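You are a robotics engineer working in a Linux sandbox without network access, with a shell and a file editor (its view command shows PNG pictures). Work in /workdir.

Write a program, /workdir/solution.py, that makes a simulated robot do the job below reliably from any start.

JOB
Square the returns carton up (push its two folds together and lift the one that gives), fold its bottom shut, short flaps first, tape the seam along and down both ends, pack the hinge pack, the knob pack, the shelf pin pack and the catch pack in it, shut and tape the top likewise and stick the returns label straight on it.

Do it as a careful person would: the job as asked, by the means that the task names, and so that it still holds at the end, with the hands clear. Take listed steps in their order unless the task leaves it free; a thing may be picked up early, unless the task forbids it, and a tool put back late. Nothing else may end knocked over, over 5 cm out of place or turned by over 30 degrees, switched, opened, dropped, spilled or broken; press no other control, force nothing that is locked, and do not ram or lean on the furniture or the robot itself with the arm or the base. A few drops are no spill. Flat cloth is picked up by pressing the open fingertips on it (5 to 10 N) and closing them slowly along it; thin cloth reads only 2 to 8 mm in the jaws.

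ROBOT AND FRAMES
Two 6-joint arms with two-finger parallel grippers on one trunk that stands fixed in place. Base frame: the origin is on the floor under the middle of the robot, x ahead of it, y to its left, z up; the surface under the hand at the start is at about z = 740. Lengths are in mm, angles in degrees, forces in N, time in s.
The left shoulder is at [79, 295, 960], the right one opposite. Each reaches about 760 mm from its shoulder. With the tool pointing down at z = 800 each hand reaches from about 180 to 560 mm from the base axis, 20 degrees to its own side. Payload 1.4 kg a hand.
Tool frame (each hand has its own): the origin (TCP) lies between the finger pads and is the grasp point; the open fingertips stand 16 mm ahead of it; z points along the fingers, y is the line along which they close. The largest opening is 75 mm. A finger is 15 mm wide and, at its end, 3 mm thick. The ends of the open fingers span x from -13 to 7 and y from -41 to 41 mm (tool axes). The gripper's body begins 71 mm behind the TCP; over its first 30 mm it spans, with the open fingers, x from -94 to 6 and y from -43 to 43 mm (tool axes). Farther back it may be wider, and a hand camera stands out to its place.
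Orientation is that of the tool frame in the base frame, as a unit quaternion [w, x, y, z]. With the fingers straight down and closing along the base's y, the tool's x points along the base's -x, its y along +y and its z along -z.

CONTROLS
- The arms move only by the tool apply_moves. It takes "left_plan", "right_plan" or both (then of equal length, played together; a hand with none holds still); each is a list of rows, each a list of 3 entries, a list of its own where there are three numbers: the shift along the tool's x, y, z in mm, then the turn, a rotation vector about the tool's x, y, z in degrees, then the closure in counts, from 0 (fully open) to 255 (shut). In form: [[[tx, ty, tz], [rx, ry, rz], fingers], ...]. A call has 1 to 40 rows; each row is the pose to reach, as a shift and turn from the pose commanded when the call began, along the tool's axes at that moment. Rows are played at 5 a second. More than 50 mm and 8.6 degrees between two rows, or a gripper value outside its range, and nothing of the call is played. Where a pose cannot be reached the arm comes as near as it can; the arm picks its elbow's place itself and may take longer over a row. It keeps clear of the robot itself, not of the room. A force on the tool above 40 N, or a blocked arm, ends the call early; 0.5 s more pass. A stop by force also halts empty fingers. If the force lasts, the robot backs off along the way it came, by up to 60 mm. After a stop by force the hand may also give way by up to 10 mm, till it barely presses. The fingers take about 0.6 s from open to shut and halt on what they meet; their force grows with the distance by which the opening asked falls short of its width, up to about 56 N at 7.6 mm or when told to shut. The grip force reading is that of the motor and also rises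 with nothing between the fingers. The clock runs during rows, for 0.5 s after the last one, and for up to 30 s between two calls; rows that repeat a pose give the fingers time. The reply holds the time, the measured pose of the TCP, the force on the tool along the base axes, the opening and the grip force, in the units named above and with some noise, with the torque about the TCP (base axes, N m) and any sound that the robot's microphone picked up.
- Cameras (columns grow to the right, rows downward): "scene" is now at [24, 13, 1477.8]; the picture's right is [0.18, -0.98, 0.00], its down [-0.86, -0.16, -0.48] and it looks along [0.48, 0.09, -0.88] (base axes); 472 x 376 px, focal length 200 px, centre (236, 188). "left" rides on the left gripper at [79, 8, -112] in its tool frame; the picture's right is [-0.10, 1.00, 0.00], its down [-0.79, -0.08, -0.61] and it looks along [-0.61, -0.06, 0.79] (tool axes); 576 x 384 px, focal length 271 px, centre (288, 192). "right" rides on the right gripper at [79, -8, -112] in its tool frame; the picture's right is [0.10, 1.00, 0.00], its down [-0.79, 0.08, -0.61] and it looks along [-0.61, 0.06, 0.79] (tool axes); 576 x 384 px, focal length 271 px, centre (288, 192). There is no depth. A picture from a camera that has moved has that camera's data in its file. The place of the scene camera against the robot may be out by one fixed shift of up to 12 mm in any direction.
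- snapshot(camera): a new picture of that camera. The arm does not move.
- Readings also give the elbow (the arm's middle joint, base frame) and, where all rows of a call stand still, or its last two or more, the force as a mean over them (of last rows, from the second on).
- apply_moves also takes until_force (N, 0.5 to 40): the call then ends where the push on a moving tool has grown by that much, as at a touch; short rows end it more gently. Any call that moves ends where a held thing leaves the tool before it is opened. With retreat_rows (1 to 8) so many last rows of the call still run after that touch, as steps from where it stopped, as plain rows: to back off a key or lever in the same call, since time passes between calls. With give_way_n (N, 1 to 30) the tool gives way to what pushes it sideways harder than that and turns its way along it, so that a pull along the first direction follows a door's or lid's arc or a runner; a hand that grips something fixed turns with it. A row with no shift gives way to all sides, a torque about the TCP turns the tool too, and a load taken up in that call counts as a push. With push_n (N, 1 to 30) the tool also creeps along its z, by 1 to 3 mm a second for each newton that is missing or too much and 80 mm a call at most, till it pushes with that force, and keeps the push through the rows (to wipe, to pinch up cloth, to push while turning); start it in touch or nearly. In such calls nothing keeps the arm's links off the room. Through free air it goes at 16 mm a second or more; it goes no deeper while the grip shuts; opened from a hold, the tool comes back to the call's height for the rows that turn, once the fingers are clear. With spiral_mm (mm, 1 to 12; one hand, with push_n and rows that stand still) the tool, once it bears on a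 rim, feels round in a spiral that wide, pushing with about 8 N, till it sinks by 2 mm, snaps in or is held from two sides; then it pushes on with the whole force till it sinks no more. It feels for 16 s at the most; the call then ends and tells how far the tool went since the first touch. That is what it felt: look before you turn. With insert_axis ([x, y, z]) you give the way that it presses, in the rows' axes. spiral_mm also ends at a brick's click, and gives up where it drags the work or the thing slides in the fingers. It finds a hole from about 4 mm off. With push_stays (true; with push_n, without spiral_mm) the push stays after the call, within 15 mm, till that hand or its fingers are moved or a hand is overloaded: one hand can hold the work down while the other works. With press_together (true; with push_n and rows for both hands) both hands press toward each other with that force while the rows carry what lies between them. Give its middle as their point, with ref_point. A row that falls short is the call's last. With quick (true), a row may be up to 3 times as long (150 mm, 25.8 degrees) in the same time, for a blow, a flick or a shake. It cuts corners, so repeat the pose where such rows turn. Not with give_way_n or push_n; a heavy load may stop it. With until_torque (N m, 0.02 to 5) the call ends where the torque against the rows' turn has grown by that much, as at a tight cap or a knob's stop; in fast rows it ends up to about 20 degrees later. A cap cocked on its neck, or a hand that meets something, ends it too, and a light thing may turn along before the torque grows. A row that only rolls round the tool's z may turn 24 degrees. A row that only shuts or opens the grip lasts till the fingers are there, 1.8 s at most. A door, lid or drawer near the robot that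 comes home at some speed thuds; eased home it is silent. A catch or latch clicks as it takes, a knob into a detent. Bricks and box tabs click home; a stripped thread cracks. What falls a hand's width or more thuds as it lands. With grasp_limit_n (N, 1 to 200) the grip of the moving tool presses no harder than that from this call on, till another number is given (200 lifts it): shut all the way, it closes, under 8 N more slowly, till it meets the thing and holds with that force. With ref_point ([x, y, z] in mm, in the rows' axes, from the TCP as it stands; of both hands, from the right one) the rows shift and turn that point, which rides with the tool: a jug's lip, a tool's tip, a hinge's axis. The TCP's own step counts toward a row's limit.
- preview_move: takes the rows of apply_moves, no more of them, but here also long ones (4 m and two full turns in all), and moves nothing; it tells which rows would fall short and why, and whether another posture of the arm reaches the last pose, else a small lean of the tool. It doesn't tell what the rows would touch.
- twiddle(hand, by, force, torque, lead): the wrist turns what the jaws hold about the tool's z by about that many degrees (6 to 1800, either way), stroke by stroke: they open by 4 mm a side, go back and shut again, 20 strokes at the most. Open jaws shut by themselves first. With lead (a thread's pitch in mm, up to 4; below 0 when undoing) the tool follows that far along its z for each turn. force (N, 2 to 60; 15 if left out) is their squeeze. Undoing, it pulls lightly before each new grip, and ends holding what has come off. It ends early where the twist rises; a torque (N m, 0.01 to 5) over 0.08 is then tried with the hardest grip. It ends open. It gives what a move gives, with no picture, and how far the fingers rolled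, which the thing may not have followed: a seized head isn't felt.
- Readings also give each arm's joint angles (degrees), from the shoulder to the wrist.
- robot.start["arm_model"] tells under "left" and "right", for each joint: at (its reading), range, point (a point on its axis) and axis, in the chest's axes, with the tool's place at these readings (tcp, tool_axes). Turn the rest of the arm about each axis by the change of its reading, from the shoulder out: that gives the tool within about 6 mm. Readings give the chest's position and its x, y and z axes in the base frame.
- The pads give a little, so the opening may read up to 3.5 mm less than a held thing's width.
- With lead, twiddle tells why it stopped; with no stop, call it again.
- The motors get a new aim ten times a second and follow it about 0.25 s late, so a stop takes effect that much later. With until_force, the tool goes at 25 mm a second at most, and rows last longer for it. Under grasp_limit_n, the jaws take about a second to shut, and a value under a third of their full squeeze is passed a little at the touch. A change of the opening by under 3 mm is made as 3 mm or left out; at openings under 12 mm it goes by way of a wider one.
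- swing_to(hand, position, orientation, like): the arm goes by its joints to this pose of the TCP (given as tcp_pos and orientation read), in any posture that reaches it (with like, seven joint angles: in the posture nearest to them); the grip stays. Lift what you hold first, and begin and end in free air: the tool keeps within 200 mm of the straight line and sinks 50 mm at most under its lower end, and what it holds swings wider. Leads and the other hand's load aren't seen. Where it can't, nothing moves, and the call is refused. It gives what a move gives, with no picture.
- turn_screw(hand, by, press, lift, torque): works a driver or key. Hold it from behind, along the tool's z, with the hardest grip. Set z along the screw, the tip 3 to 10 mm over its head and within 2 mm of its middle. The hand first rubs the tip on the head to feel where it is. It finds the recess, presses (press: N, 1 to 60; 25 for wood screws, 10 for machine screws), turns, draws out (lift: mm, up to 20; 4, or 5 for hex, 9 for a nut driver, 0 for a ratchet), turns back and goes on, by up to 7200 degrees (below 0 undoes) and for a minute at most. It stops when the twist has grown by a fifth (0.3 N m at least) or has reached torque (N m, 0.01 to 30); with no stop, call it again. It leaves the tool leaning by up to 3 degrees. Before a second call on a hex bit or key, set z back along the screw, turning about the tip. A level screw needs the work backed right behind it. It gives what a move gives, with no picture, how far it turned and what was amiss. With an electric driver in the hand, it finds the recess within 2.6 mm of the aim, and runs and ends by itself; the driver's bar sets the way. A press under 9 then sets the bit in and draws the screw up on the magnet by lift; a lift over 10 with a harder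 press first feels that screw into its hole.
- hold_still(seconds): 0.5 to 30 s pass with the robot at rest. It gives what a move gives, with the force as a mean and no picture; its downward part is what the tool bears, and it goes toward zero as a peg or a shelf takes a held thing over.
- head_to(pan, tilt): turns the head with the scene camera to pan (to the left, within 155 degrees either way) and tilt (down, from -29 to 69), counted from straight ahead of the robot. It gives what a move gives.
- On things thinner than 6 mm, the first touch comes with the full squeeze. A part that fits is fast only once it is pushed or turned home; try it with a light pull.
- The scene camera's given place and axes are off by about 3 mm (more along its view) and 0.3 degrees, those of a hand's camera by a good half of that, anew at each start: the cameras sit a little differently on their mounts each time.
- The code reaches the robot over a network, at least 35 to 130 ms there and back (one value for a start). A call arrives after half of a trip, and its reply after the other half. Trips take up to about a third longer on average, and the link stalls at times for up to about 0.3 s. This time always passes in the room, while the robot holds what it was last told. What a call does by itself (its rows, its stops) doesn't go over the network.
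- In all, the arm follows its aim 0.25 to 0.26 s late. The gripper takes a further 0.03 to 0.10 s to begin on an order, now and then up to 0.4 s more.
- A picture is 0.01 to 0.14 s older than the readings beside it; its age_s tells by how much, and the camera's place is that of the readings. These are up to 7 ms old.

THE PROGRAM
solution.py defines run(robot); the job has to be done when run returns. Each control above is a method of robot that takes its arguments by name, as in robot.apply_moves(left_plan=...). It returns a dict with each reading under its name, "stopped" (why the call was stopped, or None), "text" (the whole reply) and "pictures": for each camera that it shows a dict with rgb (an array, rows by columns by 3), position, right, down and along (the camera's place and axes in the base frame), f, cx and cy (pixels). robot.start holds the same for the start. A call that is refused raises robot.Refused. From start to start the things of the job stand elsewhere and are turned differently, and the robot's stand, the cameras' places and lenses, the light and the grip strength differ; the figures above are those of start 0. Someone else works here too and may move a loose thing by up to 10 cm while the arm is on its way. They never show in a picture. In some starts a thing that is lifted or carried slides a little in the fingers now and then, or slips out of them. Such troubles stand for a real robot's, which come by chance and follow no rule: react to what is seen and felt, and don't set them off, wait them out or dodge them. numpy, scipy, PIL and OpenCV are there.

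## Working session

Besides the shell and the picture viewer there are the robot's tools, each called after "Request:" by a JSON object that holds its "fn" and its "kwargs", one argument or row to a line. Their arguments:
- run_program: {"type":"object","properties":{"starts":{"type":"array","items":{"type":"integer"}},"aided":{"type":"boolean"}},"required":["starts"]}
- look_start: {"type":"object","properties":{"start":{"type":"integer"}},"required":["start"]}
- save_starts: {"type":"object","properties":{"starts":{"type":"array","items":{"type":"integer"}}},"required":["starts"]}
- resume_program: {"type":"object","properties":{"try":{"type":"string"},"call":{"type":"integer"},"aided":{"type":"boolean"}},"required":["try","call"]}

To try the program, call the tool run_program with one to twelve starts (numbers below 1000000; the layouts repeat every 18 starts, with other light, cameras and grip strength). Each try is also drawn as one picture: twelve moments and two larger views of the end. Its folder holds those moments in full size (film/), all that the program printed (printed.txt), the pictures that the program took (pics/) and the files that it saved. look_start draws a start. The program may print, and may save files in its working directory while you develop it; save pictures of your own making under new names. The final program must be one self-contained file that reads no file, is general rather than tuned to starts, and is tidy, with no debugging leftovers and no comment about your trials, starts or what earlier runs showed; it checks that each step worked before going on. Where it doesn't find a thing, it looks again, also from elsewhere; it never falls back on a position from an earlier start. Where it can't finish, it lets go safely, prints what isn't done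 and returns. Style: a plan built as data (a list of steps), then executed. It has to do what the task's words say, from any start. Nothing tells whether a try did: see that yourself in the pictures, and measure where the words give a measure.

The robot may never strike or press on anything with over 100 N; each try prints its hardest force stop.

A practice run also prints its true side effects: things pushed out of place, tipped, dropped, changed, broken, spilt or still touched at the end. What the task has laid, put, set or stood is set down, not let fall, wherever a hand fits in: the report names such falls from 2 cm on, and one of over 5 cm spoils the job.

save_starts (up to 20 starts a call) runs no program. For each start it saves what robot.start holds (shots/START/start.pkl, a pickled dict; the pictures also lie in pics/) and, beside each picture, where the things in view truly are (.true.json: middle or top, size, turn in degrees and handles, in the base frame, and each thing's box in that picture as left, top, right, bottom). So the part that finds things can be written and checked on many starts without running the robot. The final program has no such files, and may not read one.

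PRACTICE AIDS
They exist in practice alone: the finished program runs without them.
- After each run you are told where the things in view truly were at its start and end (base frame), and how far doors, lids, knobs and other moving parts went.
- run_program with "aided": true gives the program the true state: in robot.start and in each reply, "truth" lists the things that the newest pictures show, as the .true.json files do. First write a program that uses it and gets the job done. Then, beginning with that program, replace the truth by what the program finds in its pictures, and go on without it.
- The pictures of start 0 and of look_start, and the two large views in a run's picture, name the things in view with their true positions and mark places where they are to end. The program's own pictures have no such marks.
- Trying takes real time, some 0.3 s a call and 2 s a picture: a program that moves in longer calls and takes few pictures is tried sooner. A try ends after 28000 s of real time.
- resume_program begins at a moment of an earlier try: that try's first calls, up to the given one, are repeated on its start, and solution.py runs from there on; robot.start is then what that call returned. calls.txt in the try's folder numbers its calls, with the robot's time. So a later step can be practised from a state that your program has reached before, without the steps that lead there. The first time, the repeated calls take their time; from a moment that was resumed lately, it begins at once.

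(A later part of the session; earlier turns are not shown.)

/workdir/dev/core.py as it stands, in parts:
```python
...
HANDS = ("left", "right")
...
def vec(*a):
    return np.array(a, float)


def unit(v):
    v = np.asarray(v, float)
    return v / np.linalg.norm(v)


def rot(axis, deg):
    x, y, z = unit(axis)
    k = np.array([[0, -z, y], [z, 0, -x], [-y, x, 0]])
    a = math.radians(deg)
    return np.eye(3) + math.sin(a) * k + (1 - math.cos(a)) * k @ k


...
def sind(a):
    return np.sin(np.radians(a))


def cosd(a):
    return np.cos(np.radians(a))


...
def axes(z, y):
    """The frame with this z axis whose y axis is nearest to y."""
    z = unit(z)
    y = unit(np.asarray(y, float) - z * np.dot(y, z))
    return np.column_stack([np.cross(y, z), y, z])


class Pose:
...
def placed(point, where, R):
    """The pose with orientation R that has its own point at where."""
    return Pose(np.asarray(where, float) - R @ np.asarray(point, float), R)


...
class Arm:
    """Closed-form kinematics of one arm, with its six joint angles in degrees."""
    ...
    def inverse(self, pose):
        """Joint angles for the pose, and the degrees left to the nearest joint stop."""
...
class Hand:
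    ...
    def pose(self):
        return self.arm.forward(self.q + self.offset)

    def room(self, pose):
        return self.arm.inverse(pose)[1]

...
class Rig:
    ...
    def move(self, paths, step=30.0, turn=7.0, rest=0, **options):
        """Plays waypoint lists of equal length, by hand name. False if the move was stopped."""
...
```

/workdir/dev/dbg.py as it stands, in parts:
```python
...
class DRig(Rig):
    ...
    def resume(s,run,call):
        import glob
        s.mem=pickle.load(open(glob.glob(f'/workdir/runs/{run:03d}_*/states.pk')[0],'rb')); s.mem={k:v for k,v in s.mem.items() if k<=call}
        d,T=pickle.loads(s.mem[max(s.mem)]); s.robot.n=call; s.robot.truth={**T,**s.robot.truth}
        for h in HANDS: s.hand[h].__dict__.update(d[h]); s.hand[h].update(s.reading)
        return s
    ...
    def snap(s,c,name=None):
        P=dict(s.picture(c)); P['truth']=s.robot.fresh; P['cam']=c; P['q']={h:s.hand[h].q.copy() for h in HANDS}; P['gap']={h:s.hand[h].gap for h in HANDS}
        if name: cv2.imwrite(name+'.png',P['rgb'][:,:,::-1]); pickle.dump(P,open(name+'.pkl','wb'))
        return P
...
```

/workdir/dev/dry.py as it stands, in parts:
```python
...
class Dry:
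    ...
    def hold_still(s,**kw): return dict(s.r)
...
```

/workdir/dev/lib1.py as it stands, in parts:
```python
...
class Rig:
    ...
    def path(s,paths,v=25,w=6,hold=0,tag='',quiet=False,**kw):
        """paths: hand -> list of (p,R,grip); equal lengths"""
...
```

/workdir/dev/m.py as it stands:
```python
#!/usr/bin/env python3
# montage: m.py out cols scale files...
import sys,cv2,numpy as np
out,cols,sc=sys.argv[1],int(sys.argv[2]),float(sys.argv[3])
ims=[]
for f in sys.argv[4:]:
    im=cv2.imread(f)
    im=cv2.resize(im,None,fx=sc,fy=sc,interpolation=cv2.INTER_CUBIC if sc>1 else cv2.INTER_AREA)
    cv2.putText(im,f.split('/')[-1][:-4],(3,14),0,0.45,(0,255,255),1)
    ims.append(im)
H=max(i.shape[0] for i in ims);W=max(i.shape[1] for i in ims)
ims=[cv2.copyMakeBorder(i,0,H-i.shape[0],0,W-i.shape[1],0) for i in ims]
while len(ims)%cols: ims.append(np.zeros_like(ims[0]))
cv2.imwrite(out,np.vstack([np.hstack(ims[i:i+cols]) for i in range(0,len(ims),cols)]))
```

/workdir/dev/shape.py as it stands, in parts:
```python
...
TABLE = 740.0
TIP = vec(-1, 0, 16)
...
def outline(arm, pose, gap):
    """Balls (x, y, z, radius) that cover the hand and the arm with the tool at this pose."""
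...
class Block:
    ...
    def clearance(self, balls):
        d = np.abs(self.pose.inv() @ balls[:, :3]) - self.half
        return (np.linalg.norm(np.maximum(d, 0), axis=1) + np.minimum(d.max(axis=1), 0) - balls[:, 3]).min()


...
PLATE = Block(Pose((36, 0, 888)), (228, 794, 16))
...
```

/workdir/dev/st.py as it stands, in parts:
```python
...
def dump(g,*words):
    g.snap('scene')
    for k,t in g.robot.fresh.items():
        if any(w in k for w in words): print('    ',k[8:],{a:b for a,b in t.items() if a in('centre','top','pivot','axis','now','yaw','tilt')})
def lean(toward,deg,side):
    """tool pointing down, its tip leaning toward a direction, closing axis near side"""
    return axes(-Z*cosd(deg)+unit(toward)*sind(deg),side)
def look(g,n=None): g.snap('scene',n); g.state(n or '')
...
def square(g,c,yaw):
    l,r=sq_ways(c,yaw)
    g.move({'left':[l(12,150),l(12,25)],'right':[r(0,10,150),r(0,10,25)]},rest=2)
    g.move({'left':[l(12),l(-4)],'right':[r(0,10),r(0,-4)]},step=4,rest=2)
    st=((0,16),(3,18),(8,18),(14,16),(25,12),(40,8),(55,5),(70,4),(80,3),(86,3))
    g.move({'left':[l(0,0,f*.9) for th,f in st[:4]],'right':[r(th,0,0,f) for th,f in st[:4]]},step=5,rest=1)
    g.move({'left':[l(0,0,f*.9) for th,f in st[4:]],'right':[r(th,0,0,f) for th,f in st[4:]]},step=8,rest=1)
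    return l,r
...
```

```bash
cd /workdir; ./lg | cut -c1-200; R=$(ls -d runs/* | tail -1); python3 dev/m.py v/a.png 3 1 $R/{L30,L15,L20,R30,R15,R20}.png
```

```text
/workdir/runs/027_start5
{'left': (30, -1), 'right': (42, 1)}
   ## open bw=99 ltf=1 lw=81 rw=81 carton:[388, -116, 742] y-92 t0
   ## again bw=91 ltf=1 lw=89 rw=89 carton:[390, -107, 742] y-90 t0
[29] l p=388 13 835 e=-2 -4 2|-0 -0 -1 F=-2 11 -1 g=75/0 q=33 32 148 -65 57 -65
[29] r p=380 -242 835 e=-2 3 0|1 1 1 F=1 -10 -2 g=75/0 q=-21 34 148 -40 24 68
   ## lift bw=90 ltf=1 lw=90 rw=90 carton:[389, -108, 742] y-91 t0
[31] l p=389 13 849 e=-2 -4 1|-0 -0 -1 F=0 11 -1 g=75/0 q=33 27 149 -61 57 -65
[31] r p=381 -242 850 e=-1 4 0|0 -0 1 F=1 -11 -2 g=75/0 q=-20 30 148 -37 24 68
{'left': (15, -1), 'right': (50, 1)}
   ## open bw=99 ltf=1 lw=81 rw=81 carton:[388, -108, 742] y-91 t0 red tape gun:[398, -488, 769] y-16 t0
   ## again bw=91 ltf=1 lw=89 rw=89 carton:[389, -108, 742] y-90 t0
[38] l p=390 13 829 e=-4 -4 -0|-0 -0 -1 F=2 11 0 g=75/0 q=26 40 144 -74 36 -59
[38] r p=378 -242 836 e=-2 3 1|0 0 1 F=0 -11 -2 g=75/0 q=-19 31 155 -52 33 75
   ## lift bw=86 ltf=1 lw=94 rw=94 carton:[389, -111, 749] y-91 t4
[40] l p=392 13 844 e=-1 -4 -1|-0 -0 -1 F=2 11 -4 g=75/0 q=25 37 144 -70 36 -59
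[40] r p=380 -242 852 e=-0 3 1|-0 -1 1 F=1 -12 -3 g=75/0 q=-19 26 156 -49 33 75
{'left': (20, -1), 'right': (42, 1)}
   ## open bw=99 ltf=1 lw=81 rw=81 carton:[388, -110, 742] y-91 t0
   ## again bw=92 ltf=1 lw=88 rw=88 carton:[392, -106, 743] y-88 t0
[47] l p=390 13 835 e=-2 -4 5|-1 -1 -1 F=-1 13 3 g=75/0 q=28 37 146 -72 43 -63
[47] r p=380 -243 834 e=-2 2 -1|0 0 1 F=-1 -11 -1 g=75/0 q=-21 34 148 -41 24 68
   ## lift bw=92 ltf=1 lw=88 rw=88 carton:[383, -108, 752] y-90 t2
[49] l p=389 13 844 e=-4 -3 -2|-0 0 -1 F=0 10 -4 g=75/0 q=28 34 146 -68 43 -63
[49] r p=381 -243 849 e=-1 3 -1|0 -0 1 F=1 -11 -3 g=75/0 q=-21 30 148 -38 24 68
```

```bash
cd /workdir; cat > solution.py <<'E'
import sys; sys.path.insert(0,'/workdir/dev')
from st import *
def run(robot):
    g=DRig(robot,5); g.verbose=False; h=g.right; g.abort=False
    w=lambda z,f=0:Way(placed(TIP,vec(393,-20,749+z),lean(-Y,15,X)),60,-Z*f,TIP)
    g.go('left',w(100),w(10)); g.go('left',w(0),w(0,20),step=6,rest=1)
    p=vec(410,-215,753)
    for name,psi,tilts in (('nose',0,(25,32,38,44)),('ns',45,(30,40,50)),('side',90,(30,40,50,60)),('hs',135,(20,30,40)),('heel',180,(15,20,25,30))):
        out=[]
        for tilt in tilts:
            R=max((rot(X,tilt)@rot(Z,a)@DOWN for a in (90+psi,90-psi)),key=lambda R:h.room(placed(TIP,p,R)))
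            down=-R.T@Z; tip=vec(7 if down[0]>.05 else -8 if down[0]<-.05 else 0,3*np.sign(round(down[1],2)),16)
            w=lambda x,z,f=0:Way(placed(tip,p+vec(x,0,z),R),0,-Z*f,tip)
            g.go('right',w(0,40 if not out else 12),w(0,6)); g.go('right',w(0,0),w(0,0,10),step=6,rest=1)
            g.go('right',w(-15,0,10),step=8); F1=h.force; x1=(h.pose()@tip)[0]
            g.go('right',w(15,0,10),step=8); F2=h.force; x2=(h.pose()@tip)[0]
            out.append(f'{tilt}: slid {x2-x1:.0f} dF {F1[0]-F2[0]:.0f} N {(F1[2]+F2[2])/2:.0f}')
            g.go('right',w(0,0,5),w(0,12))
        print(name,tip,out); g.go('right',w(0,40))
    robot.head_to(pan=150,tilt=-20)
E
```

```text
(no output)
```

Request:
{"fn": "run_program", "kwargs": {
  "starts": [5],
  "aided": true
}}

```text
start 5: the program ran to its end; ended at 145 s after 98 calls; force stops 0; side effects: returns left is still touched; picture: runs/028_start5/film.png
truly, at the start (base frame, mm): returns carton middle [393.0, -97.0, 742.0], turned -90.0 degrees; hinge pack middle [292.0, 218.0, 760.0], turned 31.0 degrees; returns carton inside top [346.0, -97.0, 823.0], turned -90.0 degrees; knob pack middle [344.0, 339.0, 759.0], turned 170.0 degrees; shelf pin pack middle [500.0, 291.0, 755.0], turned 85.0 degrees; catch pack middle [422.0, 123.0, 757.0], turned 173.0 degrees; returns label middle [558.0, 144.0, 815.0], turned -94.0 degrees; returns carton left bottom flap middle [304.0, -67.0, 748.0], turned to 0.0 degrees (shut 90.0, open 0.0); returns carton front bottom flap middle [300.0, -97.0, 742.0], turned to 0.0 degrees (shut 90.0, open 0.0); returns carton left wall middle [394.0, -67.0, 748.0], turned to 2.0 degrees (shut 90.0, open 0.0); returns carton back bottom flap middle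 [299.0, -257.0, 751.0], turned to 0.0 degrees (shut 90.0, open 0.0); returns carton back wall middle [393.0, -257.0, 751.0], turned to 178.0 degrees (shut 90.0, open 0.0); returns carton left top flap middle [483.0, -67.0, 748.0], turned to 0.0 degrees (shut 90.0, open 0.0); returns carton front top flap middle [487.0, -97.0, 742.0], turned to 0.0 degrees (shut 90.0, open 0.0); returns carton back top flap middle [487.0, -257.0, 751.0], turned to 0.0 degrees (shut 90.0, open 0.0); label feeder middle [583.0, 142.0, 777.0], turned -94.0 degrees
truly, at the end (base frame, mm): returns carton middle [393.0, -97.0, 742.0], turned -90.0 degrees; hinge pack middle [292.0, 218.0, 760.0], turned 31.0 degrees; returns carton inside top [346.0, -97.0, 823.0], turned -90.0 degrees; knob pack middle [344.0, 339.0, 759.0], turned 170.0 degrees; shelf pin pack middle [500.0, 291.0, 755.0], turned 85.0 degrees; catch pack middle [422.0, 123.0, 757.0], turned 173.0 degrees; returns label middle [558.0, 144.0, 815.0], turned -94.0 degrees; returns carton left wall middle [393.0, -67.0, 748.0], turned to 2.1 degrees (shut 90.0, open 0.0); returns carton back wall middle [392.0, -257.0, 751.0], turned to 178.0 degrees (shut 90.0, open 0.0); returns carton left bottom flap middle [303.0, -67.0, 748.0], turned to 0.0 degrees (shut 90.0, open 0.0); returns carton back top flap middle [486.0, -258.0, 751.0], turned to 0.0 degrees (shut 90.0, open 0.0); returns carton left top flap middle [483.0, -68.0, 748.0], turned to 0.0 degrees (shut 90.0, open 0.0); returns carton back bottom flap middle [299.0, -257.0, 751.0], turned to 0.0 degrees (shut 90.0, open 0.0); returns carton front bottom flap middle [299.0, -97.0, 742.0], turned to 0.0 degrees (shut 90.0, open 0.0); returns carton front top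 flap middle [487.0, -98.0, 742.0], turned to 0.0 degrees (shut 90.0, open 0.0); label feeder middle [583.0, 142.0, 777.0], turned -94.0 degrees
truly, parts that move: returns carton left bottom flap turns from 90 (shut) to 0 (open) degrees: 0 at the start, 0 to 0 on the way, 0 at the end; returns carton front bottom flap turns from 90 (shut) to 0 (open) degrees: 0 at the start, 0 to 0 on the way, 0 at the end; returns carton left wall turns from 90 (shut) to 0 (open) degrees: 2 at the start, 2 to 2.1 on the way, 2.1 at the end; returns carton back bottom flap turns from 90 (shut) to 0 (open) degrees: 0 at the start, 0 to 0 on the way, 0 at the end; returns carton back wall turns from 90 (shut) to 0 (open) degrees: 178 at the start, 178 to 178 on the way, 178 at the end; returns carton left top flap turns from 90 (shut) to 0 (open) degrees: 0 at the start, 0 to 0 on the way, 0 at the end; returns carton front top flap turns from 90 (shut) to 0 (open) degrees: 0 at the start, 0 to 0 on the way, 0 at the end; returns carton back top flap turns from 90 (shut) to 0 (open) degrees: 0 at the start, 0 to 0 on the way, 0 at the end
```

```bash
cd /workdir; ./lg | cut -c1-200
```

```text
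/workdir/runs/028_start5
    TEXT ['the left forearm leant on something, up to 4 N'] 
nose [ 7.  0. 16.] ['25: slid 4 dF 9 N 4', '32: slid 4 dF 8 N 7', '38: slid 2 dF 12 N 6', '44: slid 3 dF 10 N 8']
ns [ 7. -3. 16.] ['30: slid 7 dF 9 N 6', '40: slid 7 dF 10 N 7', '50: slid 33 dF 6 N 5']
side [ 0. -3. 16.] ['30: slid 6 dF 11 N 8', '40: slid 8 dF 13 N 7', '50: slid 24 dF 5 N 5', '60: slid 20 dF 10 N 7']
hs [-8. -3. 16.] ['20: slid 5 dF 10 N 6', '30: slid 4 dF 11 N 6', '40: slid 6 dF 10 N 6']
heel [-8.  0. 16.] ['15: slid 3 dF 11 N 7', '20: slid 3 dF 11 N 5', '25: slid 2 dF 12 N 7', '30: slid 6 dF 10 N 6']
```

```bash
cd /workdir; cat > dev/srch3.py <<'E'
from shape import *
import itertools
np.set_printoptions(precision=0,suppress=True,linewidth=200)
arms={h:Arm(h) for h in HANDS}
def tool(gam,phi,cam):
    return rot(Y,phi)@axes(Y*cosd(gam)-Z*sind(gam),X*cam)
def ev(c,gam,p0,cam,z0,z1,off,sgn,turn=84,yaw=0):
    """off: contact offset (x,z) from carton middle in the start state"""
    m=99;cl=999;pl=99;A=arms['right']; Rz=rot(Z,yaw)
    Ps=[]
    for t in np.linspace(0,1,6):
        a=turn*t*sgn; M=Pose((c[0],c[1],np.interp(t,(0,.4,.6,1),(z0,905,905,z1))),Rz@rot(Y,a))
        P=M@placed(TIP,vec(off[0],-114,off[1]),tool(gam,p0,cam)); Ps.append(P)
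        m=min(m,A.inverse(P)[1])
        if m<3: return m,0,0
    for P in Ps:
        B=outline(A,P,75); cl=min(cl,(B[:,2]-B[:,3]).min()-TABLE); pl=min(pl,PLATE.clearance(B))
    return m,cl,pl
if __name__=='__main__':
  # name,z0,z1, lateral axis index in start state (0:x,1:z), sign
  for name,z0,z1,lat,sgn in (('lying->up',824,873,1,1),('up->lying +',873,824,0,1),('up->lying -',873,824,0,-1),('lying->upright +',824,797,1,1),('lying->upright -',824,797,1,-1)):
    print(name)
    for y in (-150,-75,0,75,150):
        best=[]
        for x in (370,410):
          for gam,cam in ((10,-1),(20,-1),(20,1),(33,1)):
            for p0 in range(-110,51,10):
                d=np.abs([cosd(p0),sind(p0)])*38; lim=np.array([70,38] if lat==0 else [38,70])-d
                if lim.min()<0 or d[lat]<22: continue
                for off in {(-sgn*lim[0]*k,lim[1]*j) for k in (0,1) for j in (0,1)}:
                    m,cl,pl=ev((x,y),gam,p0,cam,z0,z1,off,sgn)
                    if m>3 and pl>28: best.append((round(min(m,(cl-25)/2)),round(m),round(cl),'x',x,'g',gam*cam,'p',p0,[round(o) for o in off]))
        print(y,*sorted(best)[::-1][:2])
E
cd dev; time python3 srch3.py
```

```text
lying->up
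-150 (7, 7, 42, 'x', 410, 'g', 33, 'p', -80, [0, 33]) (6, 6, 40, 'x', 370, 'g', 33, 'p', -70, [0, 34])
-75 (8, 10, 41, 'x', 370, 'g', 33, 'p', -60, [0, 37]) (8, 8, 41, 'x', 370, 'g', 33, 'p', -60, [-19, 37])
0 (17, 17, 68, 'x', 410, 'g', -20, 'p', -60, [0, 37]) (14, 14, 81, 'x', 370, 'g', -20, 'p', -50, [0, 41])
75 (15, 15, 81, 'x', 410, 'g', -20, 'p', -50, [0, 41]) (15, 15, 81, 'x', 410, 'g', -20, 'p', -50, [-14, 41])
150 (17, 17, 81, 'x', 410, 'g', -20, 'p', -50, [0, 41]) (17, 17, 81, 'x', 410, 'g', -20, 'p', -50, [-14, 41])
up->lying +
-150
-75 (8, 8, 53, 'x', 370, 'g', 33, 'p', -50, [-46, 0]) (7, 7, 56, 'x', 370, 'g', 33, 'p', -50, [-46, 9])
0 (15, 15, 56, 'x', 410, 'g', 33, 'p', -50, [-46, 9]) (14, 16, 53, 'x', 410, 'g', 33, 'p', -50, [-46, 0])
75 (15, 15, 83, 'x', 410, 'g', -20, 'p', -50, [-46, 9]) (15, 15, 82, 'x', 410, 'g', -20, 'p', -50, [-46, 0])
150 (19, 19, 82, 'x', 410, 'g', -20, 'p', -50, [-46, 0]) (18, 18, 83, 'x', 410, 'g', -20, 'p', -50, [-46, 9])
up->lying -
-150 (7, 7, 39, 'x', 370, 'g', 33, 'p', 10, [33, 0]) (6, 6, 44, 'x', 410, 'g', 33, 'p', 0, [32, 0])
-75 (9, 13, 43, 'x', 410, 'g', 33, 'p', 10, [33, 31]) (9, 9, 43, 'x', 370, 'g', 33, 'p', 10, [33, 31])
0 (14, 14, 73, 'x', 370, 'g', -20, 'p', 30, [37, 0]) (13, 13, 73, 'x', 410, 'g', -20, 'p', 30, [37, 0])
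75 (15, 15, 75, 'x', 410, 'g', -20, 'p', 30, [37, 19]) (15, 15, 73, 'x', 410, 'g', -20, 'p', 30, [37, 0])
150 (19, 19, 73, 'x', 410, 'g', -20, 'p', 30, [37, 0]) (16, 16, 88, 'x', 370, 'g', -20, 'p', 40, [41, 14])
lying->upright +
-150 (5, 5, 42, 'x', 410, 'g', 33, 'p', -80, [-31, 33]) (3, 3, 42, 'x', 370, 'g', 33, 'p', -80, [-31, 33])
-75 (1, 19, 26, 'x', 410, 'g', 33, 'p', -70, [-25, 34]) (1, 17, 26, 'x', 370, 'g', 33, 'p', -70, [-25, 34])
0 (3, 14, 31, 'x', 410, 'g', -20, 'p', -60, [-19, 37]) (1, 14, 27, 'x', 410, 'g', -20, 'p', -50, [-14, 41])
75 (3, 6, 31, 'x', 410, 'g', -20, 'p', -60, [-19, 37]) (1, 15, 27, 'x', 410, 'g', -20, 'p', -50, [-14, 41])
150 (3, 9, 31, 'x', 410, 'g', -20, 'p', -60, [-19, 37]) (1, 17, 27, 'x', 410, 'g', -20, 'p', -50, [-14, 41])
lying->upright -
-150
-75 (-19, 7, -13, 'x', 370, 'g', 33, 'p', 40, [9, 0]) (-23, 9, -22, 'x', 370, 'g', 33, 'p', 40, [0, 0])
0 (4, 5, 32, 'x', 410, 'g', -20, 'p', 40, [9, 46]) (3, 6, 32, 'x', 370, 'g', -20, 'p', 50, [14, 0])
75 (6, 11, 36, 'x', 410, 'g', -20, 'p', 50, [14, 41]) (6, 11, 36, 'x', 370, 'g', -20, 'p', 50, [14, 41])
150 (6, 13, 36, 'x', 370, 'g', -20, 'p', 50, [14, 41]) (6, 12, 36, 'x', 410, 'g', -20, 'p', 50, [14, 41])
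real	0m8.561s
user	0m8.457s
sys	0m0.132s
```

```bash
cd /workdir; cat >> dev/st.py <<'E'
def overfold(g,l,r,s):
    g.move({'left':[l(-s,0,3)]*3,'right':[r(86,s,0,3),r(95,s,-2,3),r(105,s,-3,3,5)]},step=10,rest=1)
    g.go('left',l(-s+20,10),l(-s+60,160),l(-s+120,200))
    g.go('right',*[r(t,s,-3,0,4) for t in np.linspace(105,131,5)],step=8,rest=5); look(g)
    g.go('right',*[r(t,s,-1) for t in np.linspace(131,100,6)],r(90,s,4),r(80,s,8),r(70,s,15),r(70,s+15,60),step=10,rest=1); look(g,'free')
class Turn:
    """left: two tips on the end wall; right: one tip opposite. M0: carton middle, y along the seam"""
    def __init__(s,M0,phi,off,gam=20):
        s.M0=M0; s.off=vec(off[0],0,off[1]); s.Rl=rot(Y,phi)@axes(-Y*cosd(gam)-Z*sind(gam),X)
        s.Rr=M0.R@axes(unit(vec(.3,1,-.5)),Z)
    def ways(s,M,f=0,dl=0,dr=0,up=0):
        tl=vec(-8,0,16); tr=vec(3,3,16); n=M.R@Y
        return {'left':Way(M@placed(tl,s.off+Y*(114+dl),s.Rl)+Z*up,75,-n*f,tl),'right':Way(placed(tr,M@(s.off-Y*(114+dr))+Z*up,s.Rr),0,n*f,tr)}
def seq(g,L,**k): return g.move({h:[w[h] for w in L] for h in HANDS},**k)
E
cat > solution.py <<'E'
import sys; sys.path.insert(0,'/workdir/dev')
from st import *
def run(robot):
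    g=DRig(robot,5); g.verbose=False
    c=g.robot.truth['returns carton']
    l,r=square(g,c['centre'],c['yaw']); overfold(g,l,r,30); g.verbose=True
    c=g.robot.truth['returns carton']; M=Pose((*c['centre'][:2],824),rot(Z,c['yaw']+90))
    T=Turn(M,-50,(0,34)); W=T.ways
    seq(g,[W(M,0,30,70,80),W(M,0,8,50)],rest=2); look(g,'pre')
    seq(g,[W(M,0,0,10),W(M),W(M,10)],step=6,rest=2); look(g,'sq')
    at=lambda a,z:Pose((M.p[0],M.p[1],740+z+84*cosd(a)+133*sind(a)),M.R@rot(Y,a))
    seq(g,[W(at(0,15),10)],step=8,rest=1); look(g,'lift')
    seq(g,[W(at(a,15),10) for a in np.linspace(5,45,9)],step=10,turn=5,rest=1); look(g,'r45')
    seq(g,[W(at(a,15),10) for a in np.linspace(50,90,9)],step=10,turn=5,rest=1); look(g,'r90')
    seq(g,[W(at(90,0),10)],step=5,rest=2); look(g,'down')
    seq(g,[W(at(90,0)),W(at(90,0),0,40,40)],step=6,rest=1); look(g,'rel'); dump(g,'carton')
    robot.head_to(pan=150,tilt=-20)
E
python3 - <<'E'
import sys,os; os.environ['DRY']='1'; sys.path.insert(0,'/workdir/dev')
from st import *
M=Pose((390,-127,824)); T=Turn(M,-50,(0,34))
for a in (0,45,90):
    W=T.ways(Pose((390,-127,755+84*cosd(a)+133*sind(a)),rot(Y,a)))
    print([(Arm(h).inverse(W[h].pose), W[h].pose.R[:,0]) for h in HANDS])
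E
```

```text
[((array([ 31. ,  27.5, 146.3, -66.6,  47.9, -63.5]), np.float64(21.439596424259733)), array([ 0.7,  0.3, -0.6])), ((array([-19.1,  31.7, 111.8,  41.4,  25.7,  -5.5]), np.float64(23.693273891364058)), array([-1. ,  0.3,  0. ]))]
[((array([ 24. ,  19.3, 116.4,  -5.9,  32.2, -40.5]), np.float64(30.195176615275486)), array([ 0.1,  0.3, -0.9])), ((array([-17.9,  28.3, 101.3,  52.8,  25.6,  -2.7]), np.float64(23.61484332187429)), array([-1. ,  0.3,  0. ]))]
[((array([ 19.9,  43.6,  88.9,  24.2,  16.6, -24. ]), np.float64(14.575017393085076)), array([-0.6,  0.3, -0.7])), ((array([-17.4,  34.6, 102.6,  44.2,  25.6,  -1.6]), np.float64(23.59922481807017)), array([-1. ,  0.3,  0. ]))]
```

Request:
{"fn": "run_program", "kwargs": {
  "starts": [5],
  "aided": true
}}

```text
start 5: the program ran to its end; ended at 62 s after 26 calls; force stops 0; side effects: none; picture: runs/029_start5/film.png
truly, at the start (base frame, mm): returns carton middle [393.0, -97.0, 742.0], turned -90.0 degrees; hinge pack middle [292.0, 218.0, 760.0], turned 31.0 degrees; returns carton inside top [346.0, -97.0, 823.0], turned -90.0 degrees; knob pack middle [344.0, 339.0, 759.0], turned 170.0 degrees; shelf pin pack middle [500.0, 291.0, 755.0], turned 85.0 degrees; catch pack middle [422.0, 123.0, 757.0], turned 173.0 degrees; returns label middle [558.0, 144.0, 815.0], turned -94.0 degrees; returns carton left bottom flap middle [304.0, -67.0, 748.0], turned to 0.0 degrees (shut 90.0, open 0.0); returns carton front bottom flap middle [300.0, -97.0, 742.0], turned to 0.0 degrees (shut 90.0, open 0.0); returns carton left wall middle [394.0, -67.0, 748.0], turned to 2.0 degrees (shut 90.0, open 0.0); returns carton back bottom flap middle [299.0, -257.0, 751.0],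 turned to 0.0 degrees (shut 90.0, open 0.0); returns carton back wall middle [393.0, -257.0, 751.0], turned to 178.0 degrees (shut 90.0, open 0.0); returns carton left top flap middle [483.0, -67.0, 748.0], turned to 0.0 degrees (shut 90.0, open 0.0); returns carton front top flap middle [487.0, -97.0, 742.0], turned to 0.0 degrees (shut 90.0, open 0.0); returns carton back top flap middle [487.0, -257.0, 751.0], turned to 0.0 degrees (shut 90.0, open 0.0); label feeder middle [583.0, 142.0, 777.0], turned -94.0 degrees
truly, at the end (base frame, mm): returns carton middle [334.0, -125.0, 874.0], turned -61.0 degrees; hinge pack middle [292.0, 218.0, 760.0], turned 31.0 degrees; returns carton inside top [406.0, -85.0, 921.0], turned -61.0 degrees; knob pack middle [344.0, 339.0, 759.0], turned 170.0 degrees; shelf pin pack middle [500.0, 291.0, 755.0], turned 85.0 degrees; catch pack middle [422.0, 123.0, 757.0], turned 173.0 degrees; returns label middle [558.0, 144.0, 815.0], turned -94.0 degrees; returns carton left wall middle [363.0, -22.0, 874.0], turned to 63.9 degrees (shut 90.0, open 0.0); returns carton right wall middle [469.0, -218.0, 874.0], turned to 63.9 degrees (shut 90.0, open 0.0); returns carton right bottom flap middle [469.0, -218.0, 964.0], turned to -0.0 degrees (shut 90.0, open 0.0); returns carton left top flap middle [363.0, -22.0, 784.0], turned to 1.2 degrees (shut 90.0, open 0.0); returns carton left bottom flap middle [363.0, -22.0, 964.0], turned to 0.0 degrees (shut 90.0, open 0.0); returns carton right top flap middle [469.0, -218.0, 784.0], turned to 0.0 degrees (shut 90.0, open 0.0); returns carton back wall middle [497.0, -115.0, 874.0], turned to 116.1 degrees (shut 90.0, open 0.0); returns carton front bottom flap middle [334.0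, -125.0, 968.0], turned to 0.3 degrees (shut 90.0, open 0.0); returns carton back top flap middle [497.0, -115.0, 780.0], turned to -0.2 degrees (shut 90.0, open 0.0)
truly, parts that move: returns carton left bottom flap turns from 90 (shut) to 0 (open) degrees: 0 at the start, 0 to 0 on the way, 0 at the end; returns carton front bottom flap turns from 90 (shut) to 0 (open) degrees: 0 at the start, 0 to 0.3 on the way, 0.3 at the end; returns carton left wall turns from 90 (shut) to 0 (open) degrees: 2 at the start, 2 to 134.2 on the way, 63.9 at the end; returns carton back bottom flap turns from 90 (shut) to 0 (open) degrees: 0 at the start, 0 to 0 on the way, 0 at the end; returns carton back wall turns from 90 (shut) to 0 (open) degrees: 178 at the start, 45.8 to 178 on the way, 116.1 at the end; returns carton left top flap turns from 90 (shut) to 0 (open) degrees: 0 at the start, 0 to 1.3 on the way, 1.2 at the end; returns carton front top flap turns from 90 (shut) to 0 (open) degrees: 0 at the start, 0 to 0.9 on the way, 0.9 at the end; returns carton back top flap turns from 90 (shut) to 0 (open) degrees: 0 at the start, -0.2 to 0 on the way, -0.2 at the end
```

```bash
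cd /workdir; ./lg | cut -c1-200; R=$(ls -d runs/* | tail -1); python3 dev/m.py v/a.png 4 .9 $R/{sq,r45,r90,rel}.png
```

```text
/workdir/runs/029_start5
   ##  bw=46 lw=134 rw=134 carton:[391, -127, 742] y-91 t0
   ## free bw=98 ltf=1 lw=82 carton:[391, -125, 742] y-91 t0 red tape gun:[398, -488, 769] y-16 t0
[11] l p=394 16 855 e=-1 1 -2|0 1 -0 F=-2 2 3 g=75/0 q=27 31 147 -66 43 -64
[11] r p=387 -306 860 e=1 -1 -2|-1 -0 0 F=-0 0 1 g=0/43 q=-26 39 104 56 26 -18
   ## pre bw=98 ltf=1 lw=82 carton:[391, -125, 742] y-91 t0
[13] l p=389 0 858 e=-6 -6 1|-0 -0 -2 F=-1 2 -4 g=75/1 q=30 32 146 -67 44 -64
[13] r p=386 -251 862 e=-1 4 -1|0 0 1 F=2 -4 0 g=0/42 q=-18 32 115 37 24 -2
   ## sq bw=109 ltf=1 lw=71 carton:[397, -109, 765] y-85 t12
[15] l p=387 -3 874 e=-8 -10 2|-1 -0 -3 F=-0 2 -3 g=75/0 q=30 28 145 -63 43 -64
[15] r p=384 -249 878 e=-3 6 1|1 1 0 F=0 -2 -2 g=0/42 q=-18 31 115 40 23 -1
   ## lift bw=112 ltf=1 lw=68 carton:[393, -108, 783] y-82 t16
[17] l p=413 -5 940 e=-4 -11 10|-2 -2 -3 F=-4 1 0 g=75/0 q=24 20 115 -3 28 -42
[17] r p=407 -247 941 e=-4 9 4|2 1 1 F=-1 1 -2 g=0/42 q=-17 26 104 52 22 2
   ## r45 bw=116 ltf=1 lw=64 rw=64 carton:[335, -128, 874] y-60 t90
[19] l p=425 -2 889 e=-1 -9 3|-2 -2 -2 F=-5 0 1 g=75/0 q=20 45 85 32 14 -28
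[19] r p=416 -245 901 e=-5 10 9|3 1 1 F=-0 -0 2 g=0/42 q=-16 33 106 44 22 2
   ## r90 bw=116 ltf=1 lw=64 rw=64 carton:[335, -125, 874] y-61 t90
[21] l p=424 -3 876 e=-2 -9 4|-2 -2 -2 F=-1 1 1 g=75/0 q=20 47 86 30 14 -28
[21] r p=416 -245 885 e=-5 10 8|3 1 1 F=0 -1 1 g=0/42 q=-16 35 106 41 22 2
   ## down bw=116 ltf=1 lw=64 rw=64 carton:[334, -125, 874] y-61 t90
[23] l p=427 47 872 e=-0 1 1|0 0 0 F=0 -0 1 g=75/0 q=14 48 82 50 15 -45
[23] r p=422 -296 879 e=2 -0 2|0 -0 -0 F=-2 3 1 g=0/42 q=-23 40 97 55 24 -11
   ## rel bw=116 ltf=1 lw=64 rw=64 carton:[334, -125, 874] y-61 t90
     carton {'centre': [334.0, -125.0, 874.0], 'yaw': -61.0, 'tilt': 90}
     carton inside {'top': [406.0, -85.0, 921.0], 'yaw': -61.0}
     carton left wall {'centre': [363.0, -22.0, 874.0], 'axis': [0.0, 0.0, 1.0], 'pivot': [443.0, -20.0, 874.0], 'now': 63.9}
     carton right wall {'centre': [469.0, -218.0, 874.0], 'axis': [0.0, 0.0, 1.0], 'pivot': [389.0, -220.0, 874.0], 'now': 63.9}
     carton right bottom flap {'centre': [469.0, -218.0, 964.0], 'axis': [-1.0, -0.05, 0.0], 'pivot': [469.0, -218.0, 923.0], 'now': -0.0}
     carton left top flap {'centre': [363.0, -22.0, 784.0], 'axis': [-1.0, -0.05, 0.0], 'pivot': [363.0, -22.0, 825.0], 'now': 1.2}
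     carton left bottom flap {'centre': [363.0, -22.0, 964.0], 'axis': [1.0, 0.05, 0.0], 'pivot': [363.0, -22.0, 923.0], 'now': 0.0}
     carton right top flap {'centre': [469.0, -218.0, 784.0], 'axis': [1.0, 0.05, 0.0], 'pivot': [469.0, -218.0, 825.0], 'now': 0.0}
     carton back wall {'centre': [497.0, -115.0, 874.0], 'axis': [0.0, 0.0, 1.0], 'pivot': [549.0, -212.0, 874.0], 'now': 116.1}
     carton front bottom flap {'centre': [334.0, -125.0, 968.0], 'axis': [-0.48, 0.88, 0.0], 'pivot': [334.0, -125.0, 927.0], 'now': 0.3}
     carton back top flap {'centre': [497.0, -115.0, 780.0], 'axis': [-0.48, 0.88, 0.0], 'pivot': [497.0, -115.0, 821.0], 'now': -0.2}
```

```bash
cd /workdir; cat >> dev/st.py <<'E'
class Turn:
    """left: two tips on the end wall; right: one tip opposite. M: carton middle, y along the seam; S: lean of the end walls"""
    def __init__(s,M0,phi,off,gam=18,S=np.eye(3),zr=(.3,.93,-.2)):
        s.off=S@vec(off[0],0,off[1]); s.Rl=S@rot(Y,phi)@axes(-Y*cosd(gam)-Z*sind(gam),X)
        s.Rr=M0.R@axes(zr,Z)
    def ways(s,M,f=0,dl=0,dr=0,up=0):
        tl=vec(-8,0,16); tr=vec(7,1,16); n=M.R@Y
        return {'left':Way(M@placed(tl,s.off+Y*(114+dl),s.Rl)+Z*up,75,-n*f,tl),'right':Way(placed(tr,M@(s.off-Y*(114+dr))+Z*up,s.Rr),0,n*f,tr)}
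E
cat > solution.py <<'E'
import sys; sys.path.insert(0,'/workdir/dev')
from st import *
def run(robot):
    g=DRig(robot,5).resume(29,10)
    c=g.robot.truth['returns carton']; sg=8; M=Pose((*c['centre'][:2],823),rot(Z,c['yaw']+90))@Pose((0,-80*sind(sg),0))
    T=Turn(M,-52,(0,34),S=rot(X,sg)); W=T.ways; F=8
    seq(g,[W(M,0,30,50,80),W(M,0,15,15)],rest=2); look(g,'pre')
    seq(g,[W(M),W(M,F)],step=6,rest=2); look(g,'sq')
    at=lambda a,z:Pose((M.p[0],M.p[1],740+z+84*cosd(a)+133*sind(a)),M.R@rot(Y,a))
    seq(g,[W(at(0,15),F)],step=8,rest=1); look(g,'lift')
    seq(g,[W(at(a,15),F) for a in np.linspace(5,45,9)],step=10,turn=5,rest=1); look(g,'r45')
    seq(g,[W(at(a,15),F) for a in np.linspace(50,90,9)],step=10,turn=5,rest=1); look(g,'r90')
    seq(g,[W(at(90,0),F)],step=5,rest=2); look(g,'down')
    seq(g,[W(at(90,0)),W(at(90,0),0,40,40)],step=6,rest=1); look(g,'rel'); dump(g,'wall')
    robot.head_to(pan=150,tilt=-20)
E
```

```text
(no output)
```

Request:
{"fn": "resume_program", "kwargs": {
  "try": "029_start5",
  "call": 10,
  "aided": true
}}

```text
start 5: the program ran to its end; ended at 60 s after 16 calls; force stops 0; side effects: returns left top is still touched; picture: runs/030_start5/film.png
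truly, at the start (base frame, mm): returns carton middle [393.0, -97.0, 742.0], turned -90.0 degrees; hinge pack middle [292.0, 218.0, 760.0], turned 31.0 degrees; returns carton inside top [346.0, -97.0, 823.0], turned -90.0 degrees; knob pack middle [344.0, 339.0, 759.0], turned 170.0 degrees; shelf pin pack middle [500.0, 291.0, 755.0], turned 85.0 degrees; catch pack middle [422.0, 123.0, 757.0], turned 173.0 degrees; returns label middle [558.0, 144.0, 815.0], turned -94.0 degrees; returns carton left bottom flap middle [304.0, -67.0, 748.0], turned to 0.0 degrees (shut 90.0, open 0.0); returns carton front bottom flap middle [300.0, -97.0, 742.0], turned to 0.0 degrees (shut 90.0, open 0.0); returns carton left wall middle [394.0, -67.0, 748.0], turned to 2.0 degrees (shut 90.0, open 0.0); returns carton back bottom flap middle [299.0, -257.0, 751.0], turned to 0.0 degrees (shut 90.0, open 0.0); returns carton back wall middle [393.0, -257.0, 751.0], turned to 178.0 degrees (shut 90.0, open 0.0); returns carton left top flap middle [483.0, -67.0, 748.0], turned to 0.0 degrees (shut 90.0, open 0.0); returns carton front top flap middle [487.0, -97.0, 742.0], turned to 0.0 degrees (shut 90.0, open 0.0); returns carton back top flap middle [487.0, -257.0, 751.0], turned to 0.0 degrees (shut 90.0, open 0.0); label feeder middle [583.0, 142.0, 777.0], turned -94.0 degrees
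truly, at the end (base frame, mm): returns carton middle [378.0, -32.0, 742.0], turned -75.0 degrees; hinge pack middle [292.0, 218.0, 760.0], turned 31.0 degrees; returns carton inside top [332.0, -44.0, 823.0], turned -75.0 degrees; knob pack middle [344.0, 339.0, 759.0], turned 170.0 degrees; shelf pin pack middle [500.0, 291.0, 755.0], turned 85.0 degrees; catch pack middle [420.0, 128.0, 757.0], turned 179.0 degrees; returns label middle [558.0, 144.0, 815.0], turned -94.0 degrees; returns carton left top flap middle [449.0, 48.0, 805.0], turned to 1.3 degrees (shut 90.0, open 0.0); returns carton left wall middle [362.0, 25.0, 805.0], turned to 48.8 degrees (shut 90.0, open 0.0); returns carton right wall middle [421.0, -190.0, 803.0], turned to 48.8 degrees (shut 90.0, open 0.0); returns carton right bottom flap middle [334.0, -213.0, 803.0], turned to -0.0 degrees (shut 90.0, open 0.0); returns carton front top flap middle [468.0, -7.0, 742.0], turned to 0.2 degrees (shut 90.0, open 0.0); returns carton left bottom flap middle [275.0, 1.0, 805.0], turned to -0.0 degrees (shut 90.0, open 0.0); returns carton back top flap middle [496.0, -108.0, 866.0], turned to 0.1 degrees (shut 90.0, open 0.0); returns carton back wall middle [406.0, -133.0, 866.0], turned to 131.2 degrees (shut 90.0, open 0.0); returns carton back bottom flap middle [315.0, -158.0, 866.0], turned to 0.1 degrees (shut 90.0, open 0.0)
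truly, parts that move: returns carton left bottom flap turns from 90 (shut) to 0 (open) degrees: 0 at the start, 0 to 0 on the way, -0 at the end; returns carton front bottom flap turns from 90 (shut) to 0 (open) degrees: 0 at the start, 0 to 0.3 on the way, 0.3 at the end; returns carton left wall turns from 90 (shut) to 0 (open) degrees: 2 at the start, 2 to 134.2 on the way, 48.8 at the end; returns carton back bottom flap turns from 90 (shut) to 0 (open) degrees: 0 at the start, 0 to 0.1 on the way, 0.1 at the end; returns carton back wall turns from 90 (shut) to 0 (open) degrees: 178 at the start, 45.8 to 178 on the way, 131.2 at the end; returns carton left top flap turns from 90 (shut) to 0 (open) degrees: 0 at the start, 0 to 1.3 on the way, 1.3 at the end; returns carton front top flap turns from 90 (shut) to 0 (open) degrees: 0 at the start, 0 to 0.2 on the way, 0.2 at the end; returns carton back top flap turns from 90 (shut) to 0 (open) degrees: 0 at the start, 0 to 0.1 on the way, 0.1 at the end
```

```bash
cd /workdir; ./lg | cut -c1-200; R=$(ls -d runs/* | tail -1); python3 dev/m.py v/a.png 4 .9 $R/{sq,r45,r90,rel}.png
```

```text
/workdir/runs/030_start5
  !! room right -4.1
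[11] l p=394 7 856 e=-1 1 -1|-0 1 -0 F=0 1 2 g=75/0 q=30 26 144 -50 46 -72
[11] r p=391 -288 858 e=1 -0 -1|-1 -0 0 F=-0 0 2 g=0/42 q=-26 48 101 63 13 -30
   ## pre bw=98 ltf=1 lw=82 carton:[391, -125, 742] y-91 t0
[13] l p=391 -12 858 e=-4 -3 1|-0 -0 -1 F=1 7 1 g=75/0 q=33 27 142 -52 48 -71
[13] r p=389 -270 857 e=-2 2 -2|-0 0 0 F=2 -8 -1 g=0/42 q=-23 45 107 52 11 -22
   ## sq bw=98 ltf=1 lw=82 carton:[392, -119, 742] y-91 t0
[15] l p=393 -15 878 e=-3 -6 4|-1 -2 -1 F=-1 4 -2 g=75/0 q=33 24 142 -50 48 -71
[15] r p=388 -270 869 e=-2 2 -6|-1 -0 0 F=0 -4 -2 g=0/43 q=-23 42 107 54 11 -22
   ## lift bw=100 ltf=1 lw=80 carton:[390, -123, 748] y-90 t3
[17] l p=418 -20 940 e=-1 -10 9|-2 -3 -2 F=-3 1 -0 g=75/0 q=26 24 105 12 29 -53
[17] r p=411 -268 934 e=-3 5 -0|0 1 1 F=-0 -1 -1 g=0/42 q=-22 36 100 62 10 -15
   ## r45 bw=104 ltf=1 lw=76 carton:[396, -113, 742] y-86 t0
[19] l p=429 -22 901 e=1 -12 15|-6 -2 -2 F=0 -0 3 g=75/0 q=21 55 67 55 9 -47
[19] r p=422 -266 897 e=-2 7 7|2 1 -0 F=-2 3 1 g=0/42 q=-21 42 101 52 9 -10
   ## r90 bw=128 ltf=1 lw=52 carton:[383, -65, 742] y-79 t0
[21] l p=426 -20 882 e=-2 -11 11|-4 -1 -1 F=-2 -0 2 g=75/0 q=21 56 69 52 10 -46
[21] r p=422 -266 882 e=-2 7 6|2 1 0 F=-0 0 2 g=0/42 q=-21 44 100 51 9 -12
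   ## down bw=138 ltf=1 lw=42 carton:[377, -46, 742] y-75 t0
[23] l p=429 29 874 e=0 -1 3|-0 0 0 F=-4 -1 1 g=75/0 q=16 58 64 74 13 -63
[23] r p=426 -313 876 e=3 -0 1|0 -1 -0 F=-2 3 2 g=0/43 q=-27 54 85 78 12 -36
   ## rel bw=131 ltf=1 lw=49 carton:[378, -32, 742] y-75 t0
     carton left wall {'centre': [362.0, 25.0, 805.0], 'axis': [-0.96, -0.26, 0.0], 'pivot': [376.0, -26.0, 865.0], 'now': 49.1}
     carton back wall {'centre': [405.0, -132.0, 866.0], 'axis': [-0.96, -0.26, 0.0], 'pivot': [435.0, -239.0, 865.0], 'now': 130.9}
```

```bash
cd /workdir; cat > solution.py <<'E'
import sys; sys.path.insert(0,'/workdir/dev')
from st import *
def run(robot):
    g=DRig(robot,5).resume(30,14)
    sg=8; M=Pose((391,-125,823),rot(Z,-1))@Pose((0,-80*sind(sg),0))
    T=Turn(M,-52,(0,34),S=rot(X,sg)); F=10
    W=lambda M,f=F:T.ways(M,f,-3,-3)
    def tell(n=''):
        g.snap('scene'); print('  ##',n,*[f"{k[15:20] or 'front'}{[int(x) for x in t['centre']]}{t.get('now','')} {t.get('tilt','')} {t.get('axis','')}" for k,t in g.robot.fresh.items() if k.endswith(('wall','returns carton'))])
    seq(g,[W(M)],step=6,rest=2); tell()
    g.go('right',W(M+Z*15)['right'],step=5,rest=1); tell('right up'); g.snap('right','R1')
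    g.go('right',W(M)['right'],step=5,rest=1); tell(); g.snap('right','R0')
    g.go('left',W(M+Z*15)['left'],step=5,rest=1); tell('left up')
    g.go('right',W(M+Z*15)['right'],step=5,rest=1); tell('both up')
    seq(g,[W(M+Z*40)],step=6,rest=2); tell()
    g.robot.hold_still(seconds=3); tell()
    seq(g,[W(M+Z*45)],step=2,rest=2,push_n=10,press_together=True); tell(); print(g.reading['text'][-600:])
    robot.head_to(pan=150,tilt=-20)
E
```

```text
(no output)
```

Request:
{"fn": "resume_program", "kwargs": {
  "try": "030_start5",
  "call": 14,
  "aided": true
}}

```text
start 5: the program ran to its end; ended at 64 s after 19 calls; force stops 0; side effects: returns right is still touched; returns left is still touched; picture: runs/031_start5/film.png
truly, at the start (base frame, mm): returns carton middle [393.0, -97.0, 742.0], turned -90.0 degrees; hinge pack middle [292.0, 218.0, 760.0], turned 31.0 degrees; returns carton inside top [346.0, -97.0, 823.0], turned -90.0 degrees; knob pack middle [344.0, 339.0, 759.0], turned 170.0 degrees; shelf pin pack middle [500.0, 291.0, 755.0], turned 85.0 degrees; catch pack middle [422.0, 123.0, 757.0], turned 173.0 degrees; returns label middle [558.0, 144.0, 815.0], turned -94.0 degrees; returns carton left bottom flap middle [304.0, -67.0, 748.0], turned to 0.0 degrees (shut 90.0, open 0.0); returns carton front bottom flap middle [300.0, -97.0, 742.0], turned to 0.0 degrees (shut 90.0, open 0.0); returns carton left wall middle [394.0, -67.0, 748.0], turned to 2.0 degrees (shut 90.0, open 0.0); returns carton back bottom flap middle [299.0, -257.0, 751.0], turned to 0.0 degrees (shut 90.0, open 0.0); returns carton back wall middle [393.0, -257.0, 751.0], turned to 178.0 degrees (shut 90.0, open 0.0); returns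 carton left top flap middle [483.0, -67.0, 748.0], turned to 0.0 degrees (shut 90.0, open 0.0); returns carton front top flap middle [487.0, -97.0, 742.0], turned to 0.0 degrees (shut 90.0, open 0.0); returns carton back top flap middle [487.0, -257.0, 751.0], turned to 0.0 degrees (shut 90.0, open 0.0); label feeder middle [583.0, 142.0, 777.0], turned -94.0 degrees
truly, at the end (base frame, mm): returns carton middle [392.0, -118.0, 767.0], turned -89.0 degrees; hinge pack middle [292.0, 218.0, 760.0], turned 31.0 degrees; shelf pin pack middle [500.0, 291.0, 755.0], turned 85.0 degrees; catch pack middle [422.0, 123.0, 757.0], turned 173.0 degrees; returns label middle [558.0, 144.0, 815.0], turned -94.0 degrees; returns carton right wall middle [394.0, -237.0, 872.0], turned to 70.2 degrees (shut 90.0, open 0.0); returns carton left wall middle [389.0, -19.0, 824.0], turned to 70.2 degrees (shut 90.0, open 0.0); returns carton right bottom flap middle [304.0, -239.0, 870.0], turned to -0.0 degrees (shut 90.0, open 0.0); returns carton right top flap middle [484.0, -234.0, 873.0], turned to -0.0 degrees (shut 90.0, open 0.0); returns carton left bottom flap middle [299.0, -21.0, 823.0], turned to -0.0 degrees (shut 90.0, open 0.0); returns carton left top flap middle [479.0, -17.0, 825.0], turned to 1.3 degrees (shut 90.0, open 0.0); returns carton back wall middle [390.0, -137.0, 929.0], turned to 109.8 degrees (shut 90.0, open 0.0); returns carton back bottom flap middle [297.0, -140.0, 928.0], turned to 0.0 degrees (shut 90.0, open 0.0); returns carton back top flap middle [484.0, -135.0, 930.0], turned to 0.0 degrees (shut 90.0, open 0.0); label feeder middle [583.0, 142.0, 777.0], turned -94.0 degrees; carton leaflet middle [745.0, -219.0, 873.0], turned -85.0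 degrees
truly, parts that move: returns carton left bottom flap turns from 90 (shut) to 0 (open) degrees: 0 at the start, 0 to 0 on the way, -0 at the end; returns carton front bottom flap turns from 90 (shut) to 0 (open) degrees: 0 at the start, 0 to 0.4 on the way, 0.4 at the end; returns carton left wall turns from 90 (shut) to 0 (open) degrees: 2 at the start, 2 to 82.3 on the way, 70.2 at the end; returns carton back bottom flap turns from 90 (shut) to 0 (open) degrees: 0 at the start, 0 to 0 on the way, 0 at the end; returns carton back wall turns from 90 (shut) to 0 (open) degrees: 178 at the start, 97.7 to 178 on the way, 109.8 at the end; returns carton left top flap turns from 90 (shut) to 0 (open) degrees: 0 at the start, 0 to 1.3 on the way, 1.3 at the end; returns carton front top flap turns from 90 (shut) to 0 (open) degrees: 0 at the start, 0 to 0 on the way, 0 at the end; returns carton back top flap turns from 90 (shut) to 0 (open) degrees: 0 at the start, 0 to 0 on the way, 0 at the end
```

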